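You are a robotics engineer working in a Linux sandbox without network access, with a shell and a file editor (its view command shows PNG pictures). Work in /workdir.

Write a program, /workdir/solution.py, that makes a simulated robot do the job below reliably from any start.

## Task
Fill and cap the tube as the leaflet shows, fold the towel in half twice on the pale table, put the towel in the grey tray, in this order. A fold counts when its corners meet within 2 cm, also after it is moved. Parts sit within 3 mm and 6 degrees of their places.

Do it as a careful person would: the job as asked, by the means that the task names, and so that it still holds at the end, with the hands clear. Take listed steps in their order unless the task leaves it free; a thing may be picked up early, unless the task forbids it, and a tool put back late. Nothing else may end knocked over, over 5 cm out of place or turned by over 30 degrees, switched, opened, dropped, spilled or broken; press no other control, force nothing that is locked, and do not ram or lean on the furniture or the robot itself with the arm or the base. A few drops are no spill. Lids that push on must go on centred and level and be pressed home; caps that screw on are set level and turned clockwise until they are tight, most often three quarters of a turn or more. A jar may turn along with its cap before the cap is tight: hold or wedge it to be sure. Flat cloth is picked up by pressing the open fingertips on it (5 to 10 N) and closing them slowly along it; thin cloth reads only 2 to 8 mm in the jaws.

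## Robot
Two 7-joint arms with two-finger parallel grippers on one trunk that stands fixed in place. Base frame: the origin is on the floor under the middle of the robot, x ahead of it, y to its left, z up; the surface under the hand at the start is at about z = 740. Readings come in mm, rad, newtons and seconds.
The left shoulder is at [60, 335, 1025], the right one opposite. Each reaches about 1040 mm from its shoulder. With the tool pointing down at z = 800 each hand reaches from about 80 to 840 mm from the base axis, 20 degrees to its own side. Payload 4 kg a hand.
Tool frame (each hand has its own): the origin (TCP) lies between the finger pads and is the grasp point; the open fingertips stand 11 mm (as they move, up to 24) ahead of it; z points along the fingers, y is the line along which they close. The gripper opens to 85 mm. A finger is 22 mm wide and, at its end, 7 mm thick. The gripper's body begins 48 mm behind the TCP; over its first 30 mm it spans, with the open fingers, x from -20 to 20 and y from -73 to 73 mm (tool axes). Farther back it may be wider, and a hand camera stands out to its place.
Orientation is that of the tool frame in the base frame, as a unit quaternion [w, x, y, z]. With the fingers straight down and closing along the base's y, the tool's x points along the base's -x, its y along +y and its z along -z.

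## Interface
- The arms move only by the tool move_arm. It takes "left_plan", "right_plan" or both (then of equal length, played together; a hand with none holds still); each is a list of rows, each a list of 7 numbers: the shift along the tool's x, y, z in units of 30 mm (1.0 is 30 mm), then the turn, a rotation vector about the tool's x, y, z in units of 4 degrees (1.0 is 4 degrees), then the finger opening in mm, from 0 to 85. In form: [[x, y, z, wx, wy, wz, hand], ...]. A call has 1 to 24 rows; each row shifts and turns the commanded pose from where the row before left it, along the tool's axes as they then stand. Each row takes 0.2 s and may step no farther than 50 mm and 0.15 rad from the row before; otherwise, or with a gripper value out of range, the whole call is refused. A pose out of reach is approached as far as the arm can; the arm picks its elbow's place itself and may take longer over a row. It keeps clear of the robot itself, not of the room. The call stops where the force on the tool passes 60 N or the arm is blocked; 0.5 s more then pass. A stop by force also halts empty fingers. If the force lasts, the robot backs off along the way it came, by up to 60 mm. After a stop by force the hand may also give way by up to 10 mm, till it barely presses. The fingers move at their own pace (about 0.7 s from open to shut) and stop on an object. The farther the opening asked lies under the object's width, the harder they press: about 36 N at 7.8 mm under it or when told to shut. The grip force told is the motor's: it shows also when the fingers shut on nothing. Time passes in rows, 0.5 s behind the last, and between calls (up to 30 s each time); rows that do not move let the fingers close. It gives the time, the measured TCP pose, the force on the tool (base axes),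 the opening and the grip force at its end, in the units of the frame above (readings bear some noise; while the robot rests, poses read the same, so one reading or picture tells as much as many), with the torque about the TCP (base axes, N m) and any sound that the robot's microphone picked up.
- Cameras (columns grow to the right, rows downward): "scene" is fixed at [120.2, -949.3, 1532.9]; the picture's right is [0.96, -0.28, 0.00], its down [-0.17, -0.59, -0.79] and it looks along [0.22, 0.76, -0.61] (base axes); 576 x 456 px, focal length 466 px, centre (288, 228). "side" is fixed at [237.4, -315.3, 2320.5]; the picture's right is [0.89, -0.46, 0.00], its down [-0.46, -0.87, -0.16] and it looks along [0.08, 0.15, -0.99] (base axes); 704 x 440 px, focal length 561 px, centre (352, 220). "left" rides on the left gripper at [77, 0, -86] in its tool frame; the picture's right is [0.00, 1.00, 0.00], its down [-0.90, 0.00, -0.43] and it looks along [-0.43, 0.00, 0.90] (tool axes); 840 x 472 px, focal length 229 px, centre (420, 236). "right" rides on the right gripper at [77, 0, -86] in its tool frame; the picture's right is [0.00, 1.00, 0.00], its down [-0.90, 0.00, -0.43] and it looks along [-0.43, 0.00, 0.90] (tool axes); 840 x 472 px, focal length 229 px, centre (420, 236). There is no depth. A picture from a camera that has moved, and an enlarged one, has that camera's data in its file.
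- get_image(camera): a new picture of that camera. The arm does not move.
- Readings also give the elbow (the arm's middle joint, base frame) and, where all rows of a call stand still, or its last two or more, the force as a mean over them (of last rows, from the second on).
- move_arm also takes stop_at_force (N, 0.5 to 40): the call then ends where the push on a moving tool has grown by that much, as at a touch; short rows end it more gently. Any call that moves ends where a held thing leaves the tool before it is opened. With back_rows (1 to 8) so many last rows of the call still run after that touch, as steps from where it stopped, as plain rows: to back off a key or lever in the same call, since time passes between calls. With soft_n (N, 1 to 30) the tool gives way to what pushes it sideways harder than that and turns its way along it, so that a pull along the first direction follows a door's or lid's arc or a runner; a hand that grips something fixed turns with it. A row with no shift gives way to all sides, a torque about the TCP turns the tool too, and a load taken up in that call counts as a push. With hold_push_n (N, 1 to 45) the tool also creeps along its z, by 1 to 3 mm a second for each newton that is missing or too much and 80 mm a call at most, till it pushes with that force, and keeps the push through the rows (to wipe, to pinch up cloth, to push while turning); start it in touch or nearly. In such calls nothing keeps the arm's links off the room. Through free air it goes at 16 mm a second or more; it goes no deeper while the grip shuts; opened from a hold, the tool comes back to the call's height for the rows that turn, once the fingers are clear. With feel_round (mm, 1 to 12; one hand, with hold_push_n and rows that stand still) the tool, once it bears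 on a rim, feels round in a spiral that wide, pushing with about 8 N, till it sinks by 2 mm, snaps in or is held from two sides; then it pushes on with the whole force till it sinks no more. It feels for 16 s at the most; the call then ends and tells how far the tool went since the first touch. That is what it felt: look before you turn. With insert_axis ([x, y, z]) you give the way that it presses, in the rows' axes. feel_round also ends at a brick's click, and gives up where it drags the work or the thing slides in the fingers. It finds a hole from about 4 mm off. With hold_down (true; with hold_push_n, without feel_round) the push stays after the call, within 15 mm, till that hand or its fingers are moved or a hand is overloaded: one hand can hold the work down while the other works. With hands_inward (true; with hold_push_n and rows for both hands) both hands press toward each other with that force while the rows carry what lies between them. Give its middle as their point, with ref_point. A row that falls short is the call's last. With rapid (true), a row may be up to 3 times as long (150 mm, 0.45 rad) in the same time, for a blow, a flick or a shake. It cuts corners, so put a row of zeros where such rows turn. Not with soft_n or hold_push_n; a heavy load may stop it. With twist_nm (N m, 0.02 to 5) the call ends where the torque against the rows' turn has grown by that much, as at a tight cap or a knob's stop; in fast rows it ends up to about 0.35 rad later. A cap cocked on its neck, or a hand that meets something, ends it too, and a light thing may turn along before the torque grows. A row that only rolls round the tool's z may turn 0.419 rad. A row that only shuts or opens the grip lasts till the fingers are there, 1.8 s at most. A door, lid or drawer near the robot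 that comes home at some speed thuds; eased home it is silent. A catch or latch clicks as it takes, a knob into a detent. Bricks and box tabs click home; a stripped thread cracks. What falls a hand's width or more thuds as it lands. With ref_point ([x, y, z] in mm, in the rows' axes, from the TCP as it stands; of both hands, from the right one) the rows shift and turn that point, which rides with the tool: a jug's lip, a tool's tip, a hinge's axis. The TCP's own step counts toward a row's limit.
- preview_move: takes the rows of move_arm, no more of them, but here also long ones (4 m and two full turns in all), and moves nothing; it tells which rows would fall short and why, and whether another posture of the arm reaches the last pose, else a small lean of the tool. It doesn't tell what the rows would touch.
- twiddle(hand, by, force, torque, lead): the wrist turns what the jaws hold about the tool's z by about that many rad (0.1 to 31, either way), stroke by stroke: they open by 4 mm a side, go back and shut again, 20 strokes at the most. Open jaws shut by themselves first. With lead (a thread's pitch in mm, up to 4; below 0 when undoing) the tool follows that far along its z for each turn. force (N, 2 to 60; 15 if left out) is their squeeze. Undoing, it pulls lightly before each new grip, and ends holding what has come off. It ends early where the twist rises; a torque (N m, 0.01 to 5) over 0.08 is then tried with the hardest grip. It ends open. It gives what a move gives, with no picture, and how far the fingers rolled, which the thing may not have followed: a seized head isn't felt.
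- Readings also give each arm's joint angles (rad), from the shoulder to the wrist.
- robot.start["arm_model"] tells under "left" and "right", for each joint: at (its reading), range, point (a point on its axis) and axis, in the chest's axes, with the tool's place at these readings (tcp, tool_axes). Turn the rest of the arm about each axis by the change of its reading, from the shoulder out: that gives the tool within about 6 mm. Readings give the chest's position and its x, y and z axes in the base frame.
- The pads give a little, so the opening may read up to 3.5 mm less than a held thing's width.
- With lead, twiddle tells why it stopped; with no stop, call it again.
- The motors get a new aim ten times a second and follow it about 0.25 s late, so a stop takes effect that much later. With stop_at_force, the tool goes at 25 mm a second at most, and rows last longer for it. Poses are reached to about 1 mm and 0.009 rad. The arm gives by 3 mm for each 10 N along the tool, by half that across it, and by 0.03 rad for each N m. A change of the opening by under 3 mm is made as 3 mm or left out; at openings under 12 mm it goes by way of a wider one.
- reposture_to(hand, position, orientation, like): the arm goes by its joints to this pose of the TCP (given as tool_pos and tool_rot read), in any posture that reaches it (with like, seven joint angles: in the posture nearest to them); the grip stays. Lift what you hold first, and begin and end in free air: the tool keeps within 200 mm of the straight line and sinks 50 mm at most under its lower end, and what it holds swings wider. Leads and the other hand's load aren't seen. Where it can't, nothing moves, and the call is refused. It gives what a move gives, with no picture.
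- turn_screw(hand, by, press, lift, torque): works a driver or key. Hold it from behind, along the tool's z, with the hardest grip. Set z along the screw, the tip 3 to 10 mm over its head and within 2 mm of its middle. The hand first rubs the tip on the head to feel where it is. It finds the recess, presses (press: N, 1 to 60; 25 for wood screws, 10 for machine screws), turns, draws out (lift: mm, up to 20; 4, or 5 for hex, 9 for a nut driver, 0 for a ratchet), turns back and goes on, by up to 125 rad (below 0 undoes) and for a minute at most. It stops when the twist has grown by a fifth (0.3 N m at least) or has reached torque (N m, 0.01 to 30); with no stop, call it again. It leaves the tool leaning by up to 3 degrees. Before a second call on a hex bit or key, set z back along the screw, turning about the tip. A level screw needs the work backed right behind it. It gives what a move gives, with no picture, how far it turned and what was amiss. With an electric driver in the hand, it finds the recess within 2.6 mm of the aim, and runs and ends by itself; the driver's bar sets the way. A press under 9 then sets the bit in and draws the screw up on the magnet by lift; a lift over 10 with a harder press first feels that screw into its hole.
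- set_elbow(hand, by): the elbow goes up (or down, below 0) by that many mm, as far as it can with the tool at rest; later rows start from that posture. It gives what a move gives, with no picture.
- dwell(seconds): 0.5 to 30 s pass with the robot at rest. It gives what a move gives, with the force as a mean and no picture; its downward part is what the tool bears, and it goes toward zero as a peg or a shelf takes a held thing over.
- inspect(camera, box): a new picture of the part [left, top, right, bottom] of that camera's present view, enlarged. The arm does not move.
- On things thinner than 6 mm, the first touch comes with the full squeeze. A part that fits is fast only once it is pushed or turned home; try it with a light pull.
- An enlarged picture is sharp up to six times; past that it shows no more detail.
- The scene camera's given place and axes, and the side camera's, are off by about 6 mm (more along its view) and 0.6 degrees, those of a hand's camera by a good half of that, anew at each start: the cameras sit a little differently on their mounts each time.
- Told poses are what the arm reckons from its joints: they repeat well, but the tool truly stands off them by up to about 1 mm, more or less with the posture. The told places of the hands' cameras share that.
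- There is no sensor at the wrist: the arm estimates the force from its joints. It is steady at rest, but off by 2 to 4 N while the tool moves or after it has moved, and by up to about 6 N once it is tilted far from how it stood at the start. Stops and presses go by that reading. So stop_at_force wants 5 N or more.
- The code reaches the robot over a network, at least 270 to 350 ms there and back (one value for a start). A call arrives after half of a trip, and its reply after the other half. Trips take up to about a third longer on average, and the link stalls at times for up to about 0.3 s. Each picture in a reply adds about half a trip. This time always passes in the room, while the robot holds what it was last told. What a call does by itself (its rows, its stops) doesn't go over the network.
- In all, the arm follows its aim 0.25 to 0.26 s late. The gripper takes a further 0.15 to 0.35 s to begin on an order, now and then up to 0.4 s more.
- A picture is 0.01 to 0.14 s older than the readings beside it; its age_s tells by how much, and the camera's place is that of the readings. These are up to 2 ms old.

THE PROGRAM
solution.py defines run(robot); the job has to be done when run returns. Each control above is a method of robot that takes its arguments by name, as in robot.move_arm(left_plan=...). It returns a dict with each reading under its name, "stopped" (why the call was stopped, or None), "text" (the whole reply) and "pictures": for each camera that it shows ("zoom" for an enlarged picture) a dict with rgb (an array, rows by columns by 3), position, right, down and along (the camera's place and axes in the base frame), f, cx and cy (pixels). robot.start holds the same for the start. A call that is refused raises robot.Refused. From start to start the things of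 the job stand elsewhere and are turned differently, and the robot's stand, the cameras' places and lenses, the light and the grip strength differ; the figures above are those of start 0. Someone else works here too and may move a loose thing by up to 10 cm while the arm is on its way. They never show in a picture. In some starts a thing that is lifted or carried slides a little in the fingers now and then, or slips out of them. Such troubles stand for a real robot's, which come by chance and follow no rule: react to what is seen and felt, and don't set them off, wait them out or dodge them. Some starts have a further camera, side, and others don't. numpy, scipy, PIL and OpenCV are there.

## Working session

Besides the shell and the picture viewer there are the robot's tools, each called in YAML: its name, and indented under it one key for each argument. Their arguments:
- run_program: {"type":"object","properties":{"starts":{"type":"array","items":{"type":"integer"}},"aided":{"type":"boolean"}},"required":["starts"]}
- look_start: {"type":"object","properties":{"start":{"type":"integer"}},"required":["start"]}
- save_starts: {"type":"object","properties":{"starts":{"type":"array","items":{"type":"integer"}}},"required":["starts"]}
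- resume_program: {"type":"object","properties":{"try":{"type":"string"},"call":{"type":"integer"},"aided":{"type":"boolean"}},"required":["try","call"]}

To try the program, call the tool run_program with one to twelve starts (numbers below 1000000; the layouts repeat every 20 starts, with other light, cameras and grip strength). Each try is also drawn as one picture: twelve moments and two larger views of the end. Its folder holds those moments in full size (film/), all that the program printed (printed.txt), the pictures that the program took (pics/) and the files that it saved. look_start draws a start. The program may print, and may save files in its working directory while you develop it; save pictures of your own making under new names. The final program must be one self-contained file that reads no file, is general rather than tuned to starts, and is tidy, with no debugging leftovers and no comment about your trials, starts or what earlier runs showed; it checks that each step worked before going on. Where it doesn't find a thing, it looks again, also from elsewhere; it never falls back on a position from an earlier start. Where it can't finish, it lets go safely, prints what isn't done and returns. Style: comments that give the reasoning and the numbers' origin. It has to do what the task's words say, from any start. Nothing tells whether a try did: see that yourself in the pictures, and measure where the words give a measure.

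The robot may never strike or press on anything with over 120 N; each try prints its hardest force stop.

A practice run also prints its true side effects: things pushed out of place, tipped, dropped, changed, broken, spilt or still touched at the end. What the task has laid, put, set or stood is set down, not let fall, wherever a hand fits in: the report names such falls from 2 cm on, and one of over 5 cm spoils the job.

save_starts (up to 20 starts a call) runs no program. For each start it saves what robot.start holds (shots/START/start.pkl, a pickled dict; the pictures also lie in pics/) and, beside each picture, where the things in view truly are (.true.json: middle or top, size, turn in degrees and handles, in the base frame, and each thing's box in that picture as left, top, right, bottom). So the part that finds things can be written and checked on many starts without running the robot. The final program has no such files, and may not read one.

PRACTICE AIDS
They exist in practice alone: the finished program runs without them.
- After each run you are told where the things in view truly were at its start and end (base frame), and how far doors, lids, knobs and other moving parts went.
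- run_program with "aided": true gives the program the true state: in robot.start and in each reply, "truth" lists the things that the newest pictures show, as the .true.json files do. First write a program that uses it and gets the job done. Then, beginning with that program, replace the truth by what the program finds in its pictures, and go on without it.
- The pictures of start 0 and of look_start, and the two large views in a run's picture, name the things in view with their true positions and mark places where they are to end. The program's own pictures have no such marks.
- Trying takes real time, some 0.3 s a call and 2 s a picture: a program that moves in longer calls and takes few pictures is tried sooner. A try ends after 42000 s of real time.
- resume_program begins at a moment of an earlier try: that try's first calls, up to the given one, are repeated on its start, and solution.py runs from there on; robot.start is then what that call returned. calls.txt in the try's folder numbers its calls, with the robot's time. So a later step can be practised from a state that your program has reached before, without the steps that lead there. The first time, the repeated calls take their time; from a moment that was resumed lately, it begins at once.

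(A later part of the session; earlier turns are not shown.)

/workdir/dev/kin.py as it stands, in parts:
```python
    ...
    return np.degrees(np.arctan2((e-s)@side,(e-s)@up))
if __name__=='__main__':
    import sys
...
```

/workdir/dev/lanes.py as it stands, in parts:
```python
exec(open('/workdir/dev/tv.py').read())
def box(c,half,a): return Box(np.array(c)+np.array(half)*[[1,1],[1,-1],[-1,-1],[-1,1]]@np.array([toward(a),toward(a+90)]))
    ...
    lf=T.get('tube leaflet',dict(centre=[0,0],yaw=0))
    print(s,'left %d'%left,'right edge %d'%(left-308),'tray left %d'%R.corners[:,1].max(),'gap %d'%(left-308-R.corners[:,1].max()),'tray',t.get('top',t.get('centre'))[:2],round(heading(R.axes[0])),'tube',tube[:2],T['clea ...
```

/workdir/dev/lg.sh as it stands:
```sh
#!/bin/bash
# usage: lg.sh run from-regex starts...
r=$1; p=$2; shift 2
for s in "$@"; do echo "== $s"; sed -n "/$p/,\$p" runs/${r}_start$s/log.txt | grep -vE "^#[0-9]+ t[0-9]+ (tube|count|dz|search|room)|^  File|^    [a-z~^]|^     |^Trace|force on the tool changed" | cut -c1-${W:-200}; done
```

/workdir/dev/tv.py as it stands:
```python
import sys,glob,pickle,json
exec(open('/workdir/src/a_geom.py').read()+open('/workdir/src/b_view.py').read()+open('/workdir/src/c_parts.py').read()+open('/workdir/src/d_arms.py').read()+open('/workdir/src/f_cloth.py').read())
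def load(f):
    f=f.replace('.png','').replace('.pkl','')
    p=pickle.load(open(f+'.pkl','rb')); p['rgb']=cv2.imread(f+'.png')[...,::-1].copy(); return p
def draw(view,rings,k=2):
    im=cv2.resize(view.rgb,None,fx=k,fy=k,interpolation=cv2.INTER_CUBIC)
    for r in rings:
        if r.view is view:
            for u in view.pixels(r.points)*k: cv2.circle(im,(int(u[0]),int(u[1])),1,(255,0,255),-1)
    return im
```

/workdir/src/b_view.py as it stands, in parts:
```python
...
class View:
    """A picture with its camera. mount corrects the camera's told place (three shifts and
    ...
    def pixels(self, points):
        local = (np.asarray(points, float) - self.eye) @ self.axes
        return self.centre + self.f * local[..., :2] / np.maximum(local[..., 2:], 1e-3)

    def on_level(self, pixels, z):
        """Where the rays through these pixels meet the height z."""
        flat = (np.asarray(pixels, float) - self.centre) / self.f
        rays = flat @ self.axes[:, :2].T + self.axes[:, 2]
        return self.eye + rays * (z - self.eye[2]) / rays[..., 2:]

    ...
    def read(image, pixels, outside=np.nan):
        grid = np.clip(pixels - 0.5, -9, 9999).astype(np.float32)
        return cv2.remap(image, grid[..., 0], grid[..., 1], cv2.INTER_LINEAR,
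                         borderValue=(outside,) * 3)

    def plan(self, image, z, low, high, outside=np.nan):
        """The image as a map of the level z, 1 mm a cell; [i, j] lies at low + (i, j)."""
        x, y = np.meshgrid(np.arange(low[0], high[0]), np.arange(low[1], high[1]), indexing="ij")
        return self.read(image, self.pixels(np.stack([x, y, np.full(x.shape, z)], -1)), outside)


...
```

```bash
cd /workdir; W=190 dev/lg.sh 032 'lane' 23 25 | grep -v "^#[0-9]* t[0-9]* tip"
```

```text
== 23
#21 t44 lane 555 1.7 [ 736. -110.] [ 1.  -0.1]
#23 t46 @seen None <533,-230 a52 r100/114> | 365,-63,0 446,-25,1 437,15,27 530,-229,21
#29 t64 @pinched right | 365,-63,0 446,-25,1 437,15,27 523,-219,30 | r 519,-214,-3 w2.9/41
#35 t79 @tail -85.7 | 287,-305,0 447,-146,1 415,-363,56 386,-435,285
#40 t90 @pinched left | 287,-305,0 422,-166,4 416,-366,56 385,-434,285 | l 412,-153,-3 w7.3/23
#43 t97 @diagonal 344.0 | 530,-11,103 547,-4,332 554,-165,193 544,-339,361
#48 t108 @flaps -80 <431,-15 a87 r115/123 C> | 431,-14,3 279,2,7 398,-176,10 305,-339,73
#54 t127 @tail -163.7 | 492,-211,3 427,-253,0 444,-382,67 375,-431,289
#59 t140 @pinched left | 493,-213,12 429,-257,2 446,-368,70 375,-431,289 | l 474,-231,0 w4.4/41
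#62 t149 @diagonal 344.0 | 546,40,339 607,1,115 555,-140,248 545,-341,362
#67 t160 @flaps -170 <486,-64 a122 r59/195> <473,0 a123 r60/8> <431,13 a137 r62/8> | 287,48,9 473,-6,29 345,-140,24 305,-340,75
#74 t180 @tail -99.1 | 382,-319,0 351,-144,4 458,-420,61 382,-420,288
#79 t193 @pinched left | 382,-319,0 350,-157,21 461,-426,61 383,-420,288 | l 359,-171,0 w4.8/41
#82 t200 @diagonal 344.0 | 531,-67,96 541,27,347 629,-306,139 545,-325,360
#87 t211 @flaps -260 <489,-324 a91 r124/175 C> <472,-32 a128 r222/106> | 446,-72,0 269,47,1 488,-320,5 305,-326,74
   #94 right hand out of reach, approached as far as the arm can: row 1
#95 t231 @seen None <449,-373 a80 r100/286 C> <560,-274 a46 r8/8> | 447,-72,0 268,45,0 523,-304,4 564,-273,4
#101 t250 @pinched right | 448,-73,0 273,39,7 523,-304,4 564,-273,4 | r 281,27,-3 w3.5/41
#107 t265 @tail -118.7 | 413,-381,46 381,-415,263 385,-301,0 330,-167,1
#112 t277 @pinched left | 412,-380,46 381,-415,263 385,-301,0 316,-175,1 | l 313,-181,-3 w12.1/36
#115 t285 @diagonal 344.0 | 627,-319,121 545,-318,336 558,-37,164 550,15,330
#120 t296 @flaps -80 <502,-330 a94 r199/181 C> <477,-30 a90 r165/182 C> | 503,-328,1 293,-319,51 477,-30,0 264,56,1
#125 t306 @seen flap <253,-436 a2 r89/84> <356,-412 a57 r142/73> <502,-328 a93 r191/193 C> | 503,-328,1 277,-383,66 477,-30,0 264,56,1
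#132 t335 @pinched left right | 488,-329,12 291,-385,60 482,-50,0 267,53,2 | l 419,-181,6 w2.9/41 r 484,-319,1 w2.9/33
#135 t342 @long 144.1 | 420,-246,428 310,-185,195 458,-98,281 377,0,117
#143 t365 @seen sheet <301,-199 a58 r182/89> <558,-246 a65 r73/270> | 559,-249,0 306,-195,31 508,-55,0 262,13,0
#149 t385 @pinched right | 559,-249,0 304,-194,28 506,-47,0 269,6,22 | r 277,0,-3 w3.3/41
#155 t401 @tail -76.7 | 413,-314,0 310,-137,0 449,-442,36 382,-420,278
#160 t414 @pinched left | 454,-280,0 302,-139,0 449,-445,35 382,-420,278 | l 301,-147,-3 w7.9/22
#163 t422 @diagonal 344.0 | 558,-16,166 547,20,328 589,-320,107 545,-324,351
#168 t433 @flaps -80 <495,-325 a93 r203/174 C> <478,-20 a93 r269/166 C> | 480,-19,0 278,73,0 496,-322,4 302,-324,65
#173 t443 @seen flap <246,-417 a27 r62/74> <352,-382 a99 r169/8> <495,-324 a92 r199/164 C> | 480,-19,0 278,73,0 496,-322,4 265,-390,48
#179 t468 @pinched left right | 490,-46,0 293,68,0 481,-326,1 287,-396,45 | l 419,-168,5 w5.3/40 r 477,-314,0 w4.0/41
#182 t476 @long 150.6 | 482,-96,336 425,-33,185 419,-253,417 351,-228,189
#190 t499 @seen sheet <324,-239 a64 r186/184> <580,-257 a90 r227/225 C> | 557,-27,0 341,-60,0 581,-254,0 320,-241,25
#193 t508 corner left <308,-239 a57 r188/112>
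#194 t508 corner right <581,-254 a91 r220/212 C>
#197 t516 @pinched left right | 558,-28,0 342,-59,0 582,-241,-2 324,-229,23 | l 326,-229,-3 w2.0/40 r 567,-241,1 w4.0/41
#201 t526 @hanging | 380,-14,40 290,-267,16 293,-283,432 297,-24,462 | l 297,-25,435 w2.0/40 r 296,-271,435 w4.0/40
    TowelJob(arms,tj.board,tj.tube).run()
IndexError: index -1 is out of bounds for axis 0 with size 0
== 25
#21 t47 lane 555 72.9 [ 752. -110.] [1. 0.]
   #23 right hand out of reach, approached as far as the arm can: row 1
#24 t51 @seen None <491,-188 a57 r145/119> | 333,-16,0 412,19,1 398,51,29 492,-188,11
#31 t70 @pinched right | 333,-16,0 412,19,1 398,52,28 485,-179,28 | r 479,-171,-3 w3.3/29
#37 t85 @tail -102.9 | 282,-222,0 436,-85,15 419,-287,57 386,-367,284
#42 t99 @pinched left | 279,-221,0 437,-87,23 416,-300,53 386,-366,284 | l 423,-99,0 w4.4/35
#45 t107 @diagonal 327.5 | 457,62,103 544,103,348 561,-86,182 545,-253,357
#50 t118 @flaps -80 <415,104 a94 r188/201 C> | 327,70,0 252,106,3 427,-100,21 304,-252,70
#56 t135 @tail -124.9 | 456,-133,1 432,-144,0 366,-314,51 377,-358,284
#62 t156 @pinched left | 426,-126,0 428,-145,0 368,-307,52 377,-358,284 | l 389,-123,1 w7.8/30
#65 t164 @diagonal 327.5 | 558,74,294 499,75,182 559,-88,153 545,-253,360
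#70 t175 @flaps -170 <526,-155 a106 r227/215 C> | 320,90,6 348,71,0 446,-87,5 304,-252,72
#75 t185 @seen flap <258,-280 a35 r8/8> <525,-161 a105 r235/314 C> | 320,90,6 348,71,0 447,-88,5 269,-261,31
#80 t204 @pinched left right | 326,96,6 353,75,0 468,-84,5 293,-264,33 | l 467,31,1 w4.4/35 r 509,-148,3 w5.5/25
#83 t211 @long 184.2 | 366,40,140 438,-31,316 395,-131,413 367,-171,153
#91 t234 @seen sheet <286,-255 a84 r149/63 C> <567,-219 a96 r270/313 C> <278,-200 a162 r61/8> | 304,140,0 488,-42,0 549,-129,6 279,-193,4
#94 t243 corner left <288,-246 a84 r122/62 C>
#95 t243 corner right <562,-218 a94 r262/137 C>
#98 t252 @pinched left right | 299,130,0 487,-45,0 552,-148,10 284,-217,-1 | l 300,-231,3 w4.8/34 r 550,-204,7 w6.3/24
#102 t263 @hanging | 300,0,55 251,-234,105 299,-207,377 300,52,415 | l 296,46,435 w4.8/34 r 298,-200,434 w5.9/22
    TowelJob(arms,tj.board,tj.tube).run()
IndexError: index -1 is out of bounds for axis 0 with size 0
```

```bash
cd /workdir && W=190 dev/lg.sh 032 'lane' 31 | grep -vE "^#[0-9]* t[0-9]* tip|@pinched|out of reach, app"
```

```text
== 31
#23 t45 lane 551.1 48.6 [ 606. -110.] [ 1. -0.]
#25 t47 @seen None <344,-268 a80 r63/8> <558,-292 a63 r244/109> <344,-182 a181 r8/8> <330,-234 a128 r8/8> | 340,-178,0 409,-121,1 402,-96,16 559,-293,5
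#37 t82 @tail -107.6 | 312,-194,20 471,-111,6 405,-412,61 384,-408,258
#47 t112 @diagonal 390.0 | 498,23,184 544,82,345 554,-248,138 542,-359,330
#52 t123 @flaps -80 <428,-250 a90 r453/167 C> | 328,25,2 314,101,23 427,-247,0 286,-356,46
#57 t134 @seen flap <242,-345 a85 r72/86 C> <310,-328 a134 r8/75> <427,-250 a90 r439/132 C> | 328,25,2 314,101,22 427,-247,0 315,-328,0
#65 t160 @long 185.9 | 459,-65,326 405,36,131 418,-240,416 320,-207,197
#73 t184 @seen sheet <306,-199 a88 r103/127 C> <574,-242 a89 r63/208 C> <573,-188 a119 r143/60> | 495,-31,0 278,32,0 575,-237,0 310,-193,13
#76 t193 corner left <305,-192 a82 r112/112 C>
#77 t193 corner right <575,-239 a85 r67/200 C>
#77 t193 @amiss there is no room for the hand at a corner | 495,-31,0 278,32,0 575,-237,0 310,-193,13
#82 t206 @seen None <308,-197 a87 r102/124 C> <572,-239 a88 r62/210 C> <571,-186 a118 r142/59> | 495,-31,0 278,32,0 575,-237,0 310,-193,13
#93 t234 @tail -151.7 | 385,-352,41 379,-365,255 449,-151,0 356,-169,0
#102 t261 @diagonal 390.0 | 597,-354,117 541,-307,330 537,78,352 547,56,111
#107 t273 @flaps -80 <459,-383 a105 r8/191> <426,67 a90 r190/459 C> | 477,-375,0 289,-329,43 307,26,35 427,68,0
#113 t291 @tail -71.6 | 422,-350,43 395,-378,255 347,-195,0 326,-69,1
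#122 t319 @diagonal 390.0 | 589,-287,119 541,-319,330 513,-32,104 539,84,343
#127 t330 @flaps -170 <467,-299 a94 r192/218 C> <451,-28 a92 r59/101 C> | 468,-294,0 287,-317,46 451,-26,1 274,93,13
#132 t339 @seen flap <235,-428 a21 r119/466> <353,-355 a76 r140/58 C> <468,-298 a94 r186/136 C> | 468,-294,0 247,-404,32 451,-26,1 274,93,13
#143 t374 @long 139.9 | 415,-190,416 321,-165,198 475,-67,353 408,50,169
#151 t396 @seen sheet <319,-210 a62 r163/193> <576,-187 a94 r154/167 C> | 575,-183,0 322,-208,29 564,26,0 309,31,0
#154 t405 corner left <306,-207 a54 r194/212>
#155 t405 corner right <574,-184 a97 r170/133 C>
#155 t405 @amiss there is no room for the hand at a corner | 575,-183,0 322,-208,29 564,26,0 309,31,0
#160 t416 @seen None <321,-207 a61 r177/190> <574,-184 a94 r149/163 C> | 575,-183,0 322,-208,29 564,26,0 309,31,0
#175 t457 @tail -157.7 | 356,-156,0 516,-372,0 384,-382,246 318,-320,70
#185 t495 @diagonal 390.0 | 538,88,344 568,-62,148 542,-333,323 461,-265,174
#190 t506 @flaps -80 <440,-65 a87 r300/167 C> | 208,53,9 439,-65,0 285,-332,39 294,-260,0
#196 t524 @tail -148.6 | 396,-162,0 375,-343,0 382,-381,248 383,-299,49
#206 t548 @diagonal 390.0 | 545,76,330 537,-65,132 541,-330,322 475,-183,205
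#211 t558 @flaps -170 <430,-81 a89 r151/250 C> | 298,55,6 429,-79,0 284,-333,38 256,-222,0
#218 t579 @tail -115.6 | 396,-144,6 360,-280,0 381,-382,246 390,-371,21
#227 t601 @diagonal 390.0 | 548,80,278 560,5,153 540,-331,322 537,-280,97
#232 t612 @flaps -260 <479,-294 a92 r90/115 C> <429,1 a98 r82/60 C> | 318,82,14 432,0,0 283,-333,36 479,-291,4
#240 t631 @seen None <428,-308 a78 r95/69 C> | 318,82,14 431,1,0 501,-227,28 485,-291,5
#251 t659 @tail -188.0 | 383,-367,244 429,-420,154 377,-186,0 307,-355,5
#251 t659 GAP [ 384.3 -213.8  860. ] 103.8 [ 379.6 -379.3 1018.7] -80.5
#251 t659 @SHORT None | 383,-367,244 429,-420,154 377,-186,0 307,-355,5 | l 401,-70,263 w50.2/0 r 380,-379,252 w9.1/21
#251 t659 @amiss a pose was out of reach | 383,-367,244 429,-420,154 377,-186,0 307,-355,5
#259 t683 @seen None <418,-471 a106 r95/79 C> <428,-374 a168 r80/8> <418,-206 a111 r57/180 C> <378,-189 a60 r8/60> <334,-274 a182 r90/8> <309,-349 a172 r8/91> <273,-439 a89 r8/66> | 430,-373
#271 t717 @tail -131.6 | 390,-137,6 393,-316,0 379,-353,262 404,-359,52
#279 t736 @diagonal 390.0 | 555,62,292 593,-23,191 542,-303,337 588,-298,135
#285 t749 @flaps -80 <443,-302 a90 r232/82 C> <407,-38 a92 r103/92 C> | 335,76,0 408,-36,0 291,-305,52 442,-299,5
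#290 t758 @seen flap <222,-418 a47 r8/120> <354,-350 a70 r77/8> <442,-302 a90 r233/78 C> | 329,75,0 408,-36,0 222,-419,0 442,-299,5
#298 t784 @long 183.8 | 475,-32,222 360,-22,84 399,-249,174 417,-238,417
#306 t807 @seen sheet <302,-250 a90 r288/183 C> <578,-245 a87 r230/306 C> | 408,-19,0 284,-20,0 301,-250,1 576,-242,0
#309 t816 corner left <302,-249 a89 r178/195 C>
#310 t816 corner right <577,-242 a89 r236/301 C>
#310 t816 @amiss there is no room for the hand at a corner | 408,-19,0 284,-20,0 301,-250,1 576,-242,0
#315 t828 @seen None <304,-247 a89 r283/178 C> <575,-242 a87 r227/301 C> | 408,-19,0 284,-20,0 301,-250,1 576,-242,0
#327 t857 @tail -53.6 | 323,-206,0 403,-72,0 369,-430,50 381,-412,257
#335 t877 @diagonal 390.0 | 563,-6,120 543,56,336 562,-263,119 536,-361,332
#340 t888 @flaps -80 <457,-269 a92 r96/186 C> <446,-6 a152 r8/138> <418,40 a137 r168/8> | 449,-3,2 291,66,4 458,-266,0 283,-363,49
#346 t905 @tail -108.6 | 377,-107,0 402,-202,0 356,-295,60 354,-378,258
#357 t932 @diagonal 390.0 | 533,89,345 596,30,175 583,-193,143 535,-355,337
#362 t943 @flaps -170 <508,-272 a101 r162/276 C> | 233,38,0 379,85,5 471,-207,6 285,-367,52
#369 t965 @tail -118.6 | 317,-118,0 399,-117,0 395,-449,37 384,-353,259
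#378 t992 @diagonal 390.0 | 543,85,353 566,65,112 527,-376,102 548,-304,333
#384 t1004 @flaps -260 <448,-401 a79 r482/85 C> <472,74 a83 r232/471 C> | 245,60,19 457,69,0 415,-384,0 296,-308,45
#391 t1020 @seen flap <208,-379 a82 r60/228 C> <254,-388 a103 r67/58 C> <343,-385 a90 r78/82 C> <447,-402 a79 r486/83 C> | 245,60,19 457,69,0 415,-384,0 210,-372,3
#402 t1057 @long 186.7 | 365,-3,93 455,-33,194 412,-220,396 376,-218,211
#410 t1080 @seen sheet <342,-235 a90 r262/212 C> <581,-237 a77 r269/145 C> | 298,37,0 381,13,0 544,-230,0 340,-234,0
#413 t1089 corner left <341,-234 a89 r190/212 C>
#414 t1089 corner right <575,-227 a86 r274/248 C>
#414 t1089 @amiss there is no room for the hand at a corner | 298,37,0 381,13,0 544,-230,0 340,-234,0
    TowelJob(arms,tj.board,tj.tube).run()
<run_path>.Failed: the towel could not be spread
```

```bash
cd /workdir && W=190 dev/lg.sh 032 'lane' 35 39 | grep -vE "^#[0-9]* t[0-9]* tip|@pinched (left|right) \||out of reach, app|@diagonal|@lying"
```

```text
== 35
#22 t47 lane 555 10.3 [ 644. -110.] [1. 0.]
#24 t49 @seen None <335,-173 a77 r66/58 C> <522,-238 a77 r62/100 C> | 343,-96,0 416,-44,0 402,-17,36 520,-237,4
#36 t83 @tail -76.3 | 428,-232,1 325,-115,2 467,-447,41 388,-429,261
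#49 t115 @flaps -80 <425,-258 a108 r172/159 C> <440,38 a88 r82/92 C> | 441,40,1 309,53,4 349,-204,0 295,-303,50
#55 t133 @tail -68.4 | 353,-253,0 433,-155,0 351,-453,28 374,-422,263
#71 t180 @flaps -170 <464,-292 a93 r174/141 C> <391,57 a90 r99/65 C> | 393,58,5 285,2,4 413,-275,0 295,-303,52
#78 t200 @tail -121.3 | 331,-251,0 385,-184,0 381,-333,46 383,-414,263
#94 t243 @flaps -260 <447,-327 a102 r160/102 C> | 219,-21,3 248,-7,0 400,-296,0 295,-287,53
#102 t262 @seen None <408,-296 a112 r61/63> <468,-362 a83 r81/62 C> <555,-332 a77 r78/8> | 230,-58,3 252,-15,0 402,-301,0 548,-334,27
#113 t289 @tail -172.3 | 319,-459,148 373,-432,240 330,-260,0 470,-217,1
#128 t334 @flaps -80 <400,6 a99 r116/192 C> | 246,-290,2 271,-301,38 365,-3,0 280,58,1
#134 t352 @tail -169.0 | 338,-368,144 375,-404,241 361,-205,1 381,-264,0
#150 t393 @flaps -170 <434,9 a90 r138/159 C> | 276,-325,3 271,-305,38 281,58,8 434,10,2
#157 t415 @tail -136.2 | 424,-386,148 401,-409,240 363,-172,0 326,-213,1
#173 t458 @flaps -260 <392,-203 a120 r8/157> | 394,-201,0 303,-286,26 276,57,1 280,14,0
#181 t478 @seen None <537,-318 a78 r8/83> <541,-246 a171 r8/68> <520,-187 a115 r82/8> | 501,-211,1 546,-243,0 263,9,0 274,-27,0
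#193 t509 @tail -182.4 | 398,-219,0 303,-268,0 372,-390,277 389,-432,230
#209 t553 @flaps -80 <384,-21 a94 r63/101 C> | 295,54,0 355,-27,0 294,-261,67 290,-302,18
#215 t572 @tail -162.3 | 432,-200,3 366,-229,14 413,-407,276 373,-416,218
#230 t618 @flaps -170 <387,-1 a88 r87/345 C> | 289,51,18 376,-49,0 293,-262,69 297,-294,19
#237 t642 @tail -102.5 | 362,-223,0 482,-189,7 391,-446,279 431,-390,48
#253 t689 @flaps -260 <460,-314 a90 r347/157 C> | 343,22,0 381,-39,42 302,-322,69 460,-313,0
#260 t704 @seen flap <241,-334 a54 r72/90> <457,-313 a92 r331/241 C> | 343,22,0 381,-39,42 259,-348,7 460,-313,0
#267 t726 @pinched left right | 343,22,0 390,-40,41 281,-355,9 445,-310,0 | l 429,-114,0 w4.9/22 r 443,-298,0 w4.9/22
#270 t733 @long 184.8 | 464,-65,222 367,-47,82 412,-287,174 420,-279,417
#278 t756 @seen sheet <308,-281 a87 r295/179 C> <582,-283 a88 r231/286 C> | 407,-61,0 280,-39,2 307,-281,0 584,-279,0
#281 t766 corner left <306,-281 a87 r191/194 C>
#282 t766 corner right <582,-277 a93 r205/180 C>
#285 t776 @pinched left right | 407,-62,0 279,-39,2 309,-271,-2 585,-263,0 | l 322,-270,1 w4.5/22 r 567,-264,0 w4.5/22
#289 t786 @hanging | 269,-274,17 250,-11,16 293,-3,431 293,-278,435 | l 297,-16,434 w4.5/22 r 296,-263,435 w4.5/22
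#292 t792 @landed <349,1 a87 r241/204 C> <324,-268 a90 r236/306 C> | 330,-272,0 353,1,8 577,-6,191 579,-278,195
#295 t797 @landed <351,3 a89 r176/95 C> <327,-267 a94 r244/133 C> | 330,-272,0 353,1,8 444,-6,63 419,-280,66
#296 t801 @down | 330,-272,0 353,1,8 382,9,18 357,-264,24 | l 382,-4,22 w4.5/23 r 359,-249,24 w4.5/22
#298 t804 @FOLD1 | 329,-272,0 351,2,1 356,8,6 322,-261,5
#304 t816 corners [567.  -17.5] [357.1   5.4] [ 326.1 -261.5] [ 544.7 -293.9] sides [211.2 268.7 221.  277.2] box [284.3 225.9] fill 96.0
#315 t846 @pinched left right | 335,-253,0 347,-15,0 351,-9,4 328,-254,25 | l 348,-251,4 w14.0/21 r 530,-274,3 w11.2/22
#316 t847 @lifted left right | 332,-252,27 350,-16,0 354,-10,4 326,-253,52 | l 346,-250,30 w13.6/20 r 529,-278,33 w10.8/22
#323 t856 @down | 352,-62,26 351,-13,0 355,-6,4 346,-62,51 | l 366,-58,29 w13.6/21 r 550,-80,30 w10.8/22
#325 t860 @FOLD2 | 356,-22,27 351,-13,0 352,-6,5 349,-7,18 MAX 17
#331 t873 corners [572.7 -43. ] [350.8 -10.8] [ 338.8 -145.4] [ 551.7 -165.7] sides [224.2 135.2 213.9 124.5] box [226.4 139.6] fill 95.3
#338 t892 @lifted right | 379,-37,96 350,-20,38 357,-11,48 350,-13,49 | r 365,-66,36 w15.7/21
#340 t900 @hanging | 424,-439,319 391,-421,264 398,-412,272 391,-414,275 | l 402,260,302 w70.7/0 r 406,-467,261 w15.0/21
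#341 t900 tray [ 409.8 -489.8] [157.8 108.5] -6.6
#343 t907 @over | 566,-463,261 533,-445,205 540,-436,214 533,-438,216
#344 t912 @down | 372,-441,81 335,-421,28 342,-412,35 336,-414,37 | l 402,260,302 w70.7/0 r 353,-466,23 w15.0/21
#347 t918 @TRAY | 303,-424,27 308,-411,4 314,-405,7 302,-408,16 MAX 22
#349 t920 corners [ 525.9 -431.2] [ 302.7 -410.4] [ 295.  -540.6] [ 514.8 -560.3] sides [224.1 130.4 220.7 129.6] box [227.  144.7] fill 94.5
#349 t920 inside [-36.8 -42.4 -33.4 -39.8]
== 39
#22 t46 lane 555 54.0 [ 693. -110.] [1.  0.3]
#24 t48 @seen None <337,-170 a76 r8/79> <564,-228 a77 r63/105 C> | 354,-103,0 428,-50,0 429,-19,13 560,-228,2
#36 t82 @tail -108.0 | 345,-260,0 447,-131,0 382,-326,61 391,-396,267
#52 t130 @flaps -80 <440,37 a132 r87/8> | 444,38,2 311,81,12 372,-114,11 300,-298,55
#58 t149 @tail -113.0 | 485,-133,3 380,-240,0 414,-322,62 366,-381,271
#71 t179 @flaps -170 <477,-201 a84 r230/159 C> | 351,47,0 348,6,19 461,-146,4 299,-300,55
#76 t189 @seen flap <318,-308 a94 r9/8> <350,-302 a81 r74/9> <480,-201 a82 r235/118 C> | 351,47,0 348,6,18 461,-146,4 346,-316,37
#81 t206 @pinched left right | 363,48,0 362,12,17 457,-151,14 360,-311,34 | l 407,-18,5 w4.8/29 r 462,-191,2 w4.8/30
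#84 t214 @long 182.1 | 462,-52,352 427,6,377 428,-180,426 318,-152,205
#92 t236 @seen sheet <584,-230 a82 r165/223 C> <326,-170 a73 r65/58 C> | 552,-4,0 498,7,16 580,-184,10 346,-149,35
#103 t261 @tail -265.2 | 397,-399,195 413,-396,206 371,-259,1 413,-272,0
#111 t278 @seen None <342,-371 a131 r132/77> <457,-402 a97 r67/128 C> <587,-223 a83 r105/105 C> <486,-193 a104 r65/106 C> <459,-242 a198 r8/62> <372,-262 a123 r82/8> <314,-307 a105 r79/80 C>
#122 t306 @tail -225.0 | 401,-222,4 398,-300,0 319,-353,205 339,-325,204
#128 t319 @seen None <318,-303 a69 r8/103> <467,-293 a168 r8/8> <545,-289 a91 r81/61 C> <553,-215 a132 r110/71> <496,-142 a99 r195/123 C> | 402,-220,0 417,-281,4 436,-222,58 452,-192,58
#140 t347 @tail -147.8 | 376,-354,159 434,-330,240 314,-227,0 381,-135,8
#153 t379 @flaps -80 | 346,-214,17 351,-237,35 358,41,0 277,70,0
#159 t398 @tail -146.2 | 361,-345,164 407,-431,235 375,-141,7 487,-156,0
#175 t446 @flaps -170 <403,92 a62 r8/219> | 291,-273,3 354,-256,14 377,100,0 296,81,6
#182 t467 @tail -177.0 | 406,-320,176 320,-386,231 441,-196,0 328,-219,8
#197 t504 @flaps -260 | 361,-246,0 219,-281,84 330,75,2 378,68,16
#204 t522 @seen None <456,-328 a138 r77/8> <534,-349 a75 r105/93 C> <525,-181 a88 r84/186 C> | 526,-183,0 452,-333,0 293,12,5 339,34,17
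#215 t551 @tail -145.4 | 410,-182,1 386,-222,0 406,-389,240 406,-352,151
#230 t588 @flaps -80 <406,-330 a85 r198/60 C> | 235,47,1 299,35,0 302,-296,23 406,-321,10
#235 t598 @seen flap <247,-348 a80 r8/92> <272,-358 a94 r110/8> <351,-339 a116 r65/8> <409,-324 a94 r213/64 C> | 235,47,1 299,35,0 316,-333,27 407,-322,6
#241 t623 @pinched left right | 235,47,1 299,35,0 287,-354,47 395,-321,0 | l 353,-152,3 w2.8/30 r 393,-311,0 w4.5/30
#244 t631 @long 160.6 | 372,71,201 412,11,43 404,-250,180 419,-207,417
#252 t654 @seen sheet <311,-249 a88 r298/185 C> <580,-209 a92 r204/294 C> | 317,60,21 418,3,1 312,-246,2 579,-208,2
#255 t662 corner left <310,-246 a89 r180/189 C>
#256 t662 corner right <579,-208 a95 r190/282 C>
#259 t671 @pinched left right | 318,60,20 417,2,1 309,-234,3 567,-196,23 | l 324,-231,1 w4.5/29 r 563,-197,1 w4.5/30
#263 t681 @hanging | 296,-222,12 274,40,17 295,44,436 296,-220,457 | l 297,26,434 w3.9/29 r 297,-218,435 w4.5/29
#266 t685 @landed <346,52 a89 r226/223 C> <322,-222 a92 r240/282 C> | 321,-222,0 351,52,0 580,44,197 579,-219,218
#269 t690 @landed <347,53 a90 r165/93 C> <320,-221 a92 r257/139 C> | 321,-222,0 351,52,0 442,46,69 420,-218,89
#270 t694 @down | 321,-222,0 349,51,0 380,59,25 352,-204,46 | l 379,43,23 w3.9/30 r 353,-202,24 w4.5/29
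#272 t698 @FOLD1 | 321,-222,0 349,52,0 339,49,5 315,-216,7
#279 t712 corners [563.5  34.5] [340.6  46.1] [ 317.6 -217.8] [ 541.4 -242. ] sides [223.2 264.9 225.1 277.4] box [280.1 228.2] fill 96.2
#286 t731 @pinched left right | 325,-208,1 343,35,0 333,32,4 319,-210,21 | l 338,-207,2 w11.5/28 r 525,-224,2 w12.9/28
#287 t732 @lifted left right | 324,-207,29 345,31,0 336,28,4 319,-210,50 | l 337,-206,31 w11.2/26 r 524,-226,33 w12.9/27
#294 t742 @down | 336,-20,27 346,34,0 337,32,5 331,-22,48 | l 349,-18,30 w11.2/25 r 539,-29,29 w12.9/27
#296 t745 @FOLD2 | 339,13,32 346,34,0 337,32,6 333,35,15 MAX 23
#302 t758 corners [558.    9.5] [333.7  30.9] [ 326.5 -103.8] [ 546.1 -117.5] sides [225.3 134.9 220.  127.5] box [226.9 139.1] fill 96.8
#307 t770 @lifted right | 351,6,85 308,37,0 335,25,38 329,26,57 | r 348,-23,36 w12.9/22
#309 t778 @hanging | 406,-443,313 374,-550,123 389,-419,264 386,-415,282 | l 400,260,303 w70.3/0 r 395,-470,264 w12.3/20
#310 t778 tray [ 391.5 -493.9] [158.2 108.4] -14.7
#312 t784 @over | 542,-487,255 514,-594,65 525,-463,207 522,-460,224
#313 t788 @down | 347,-438,72 450,-563,41 326,-414,25 325,-410,42 | l 400,260,303 w70.3/0 r 336,-464,23 w12.3/21
#316 t794 @TRAY | 288,-422,22 449,-562,42 294,-403,4 286,-403,9 MAX 228
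#318 t796 corners [ 507.6 -431.2] [ 289.8 -407. ] [ 294.1 -543.9] [ 509.5 -561.1] sides [219.2 137.  216.1 129.9] box [236.1 188.7] fill 78.1
#318 t796 inside [-17.8 -37.6 -26.1 -27.1]
```

```bash
cd /workdir; cat > dev/pv.py <<'E'
"""usage: pv.py out cols scale regex rundir...   plan views of the pictures at log lines matching regex"""
exec(open('/workdir/dev/tv.py').read())
import re,os
def plan_img(f,z=745,k=0.6,low=(170,-480),high=(650,190),label='',mount=None):
    p=load(f); v=View(p) if mount is None else View(p,mount)
    low,high=np.array(low),np.array(high)
    im=v.plan(v.rgb,z,low,high,0)[::-1,::-1].copy()   # up = +x, left = +y
    im=cv2.resize(im,None,fx=k,fy=k,interpolation=cv2.INTER_AREA)
    im=np.uint8(255*(im/255.)**0.7)
    def px(q): return tuple(np.int32(((high-np.array(q[:2]))*k)[::-1]))
    for t in p['truth']:
        if t['name']=='towel':
            for i,c in enumerate(t['own_corners']):
                if c[2]<900:
                    q=v.on_level(v.pixels(np.array(c)),z); cv2.circle(im,px(q),2,(255,0,0),-1); cv2.putText(im,str(i),tuple(np.add(px(q),(3,-2))),0,0.4,(255,255,0),1)
    cv2.putText(im,label,(2,11),0,0.4,(255,0,0),1)
    return im
if __name__=='__main__':
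    out,cols,k,rx=sys.argv[1],int(sys.argv[2]),float(sys.argv[3]),sys.argv[4]
    ims=[]
    for d in sys.argv[5:]:
        for l in open(f'/workdir/runs/{d}/log.txt'):
            if re.search(rx,l) and l.startswith('#'):
                n=int(l.split()[0][1:]); f=glob.glob(f'/workdir/runs/{d}/{n:03d}_*.pkl')
                if f: ims.append(plan_img(f[0],k=k,label=d[-2:]+' '+' '.join(l.split()[0:1]+l.split()[2:4])))
    while len(ims)%cols: ims.append(ims[0]*0)
    cv2.imwrite(out,np.vstack([np.hstack(ims[i:i+cols]) for i in range(0,len(ims),cols)])[...,::-1]); print(len(ims))
E
python dev/pv.py /tmp/a.png 4 0.6 '@tail' 032_start23 032_start25 032_start35
```

```text
16
```

View /tmp/a.png

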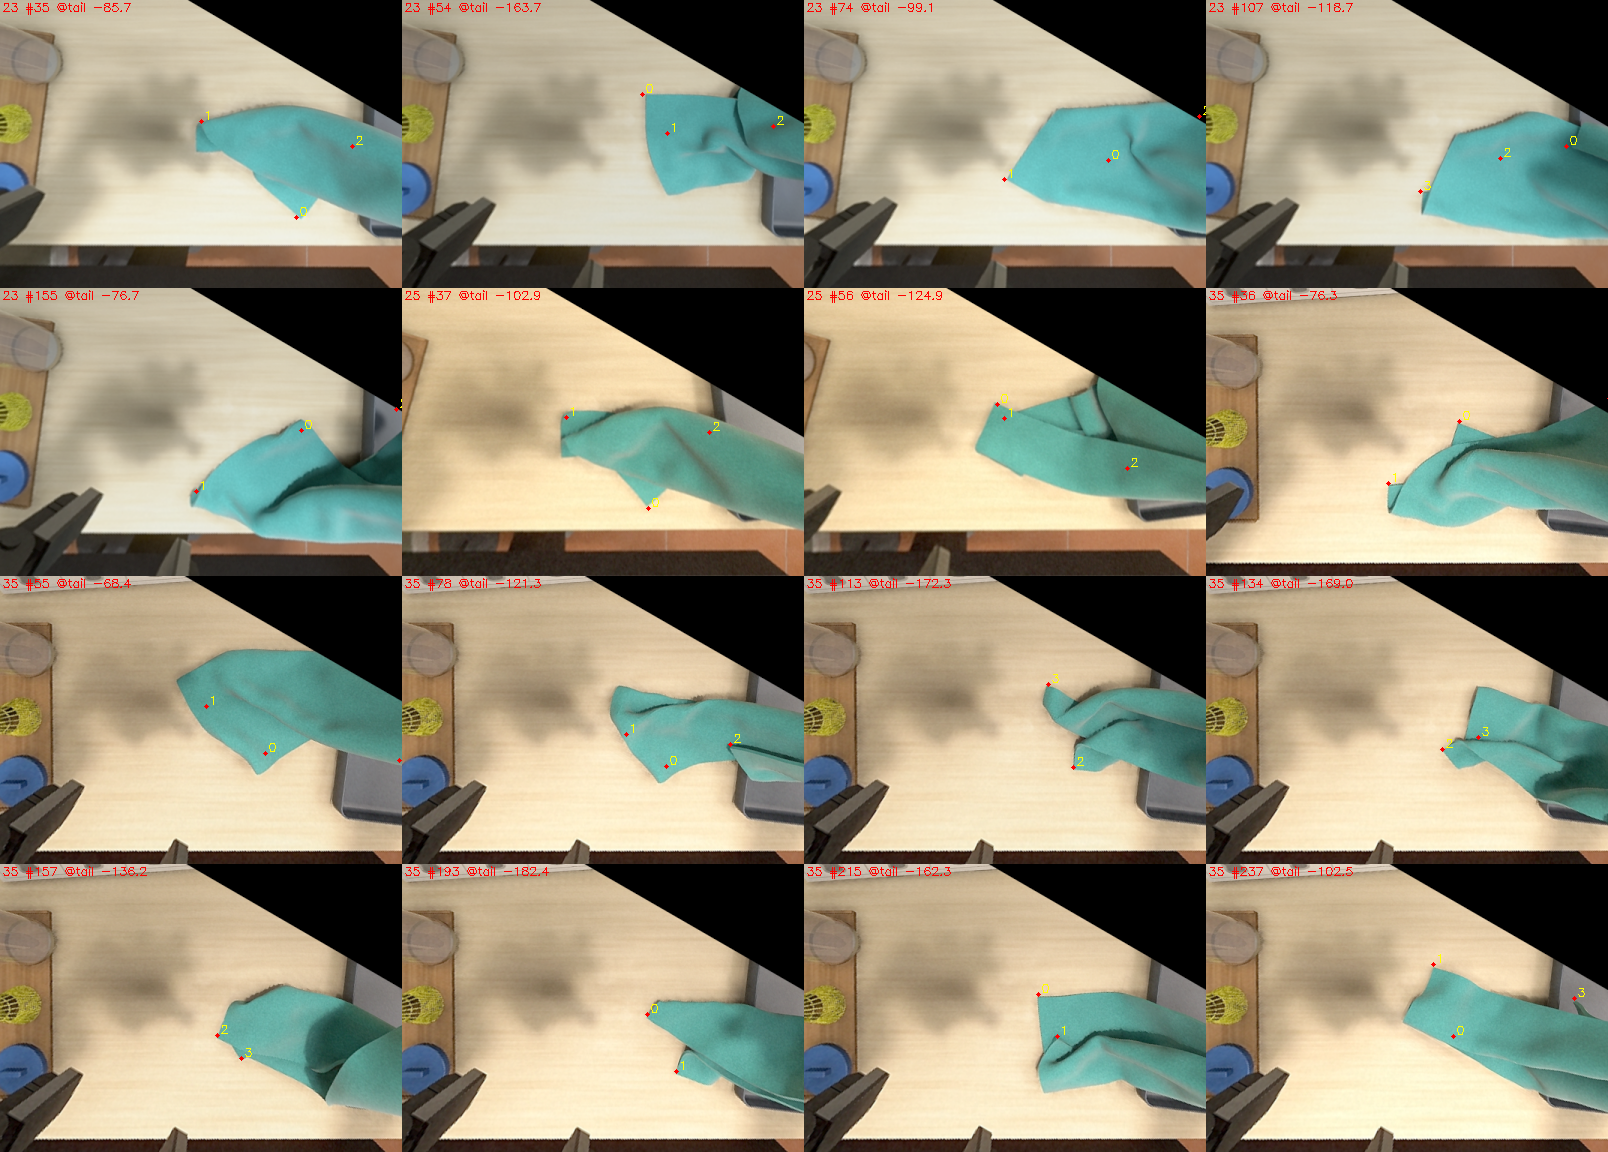

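```bash
cd /workdir && python dev/pv.py /tmp/a.png 4 0.6 '@flaps' 032_start23 032_start25 032_start35;  python dev/pv.py /tmp/b.png 4 0.6 '@seen (flap|sheet)' 032_start23 032_start25 032_start31
```

```text
16
16
```

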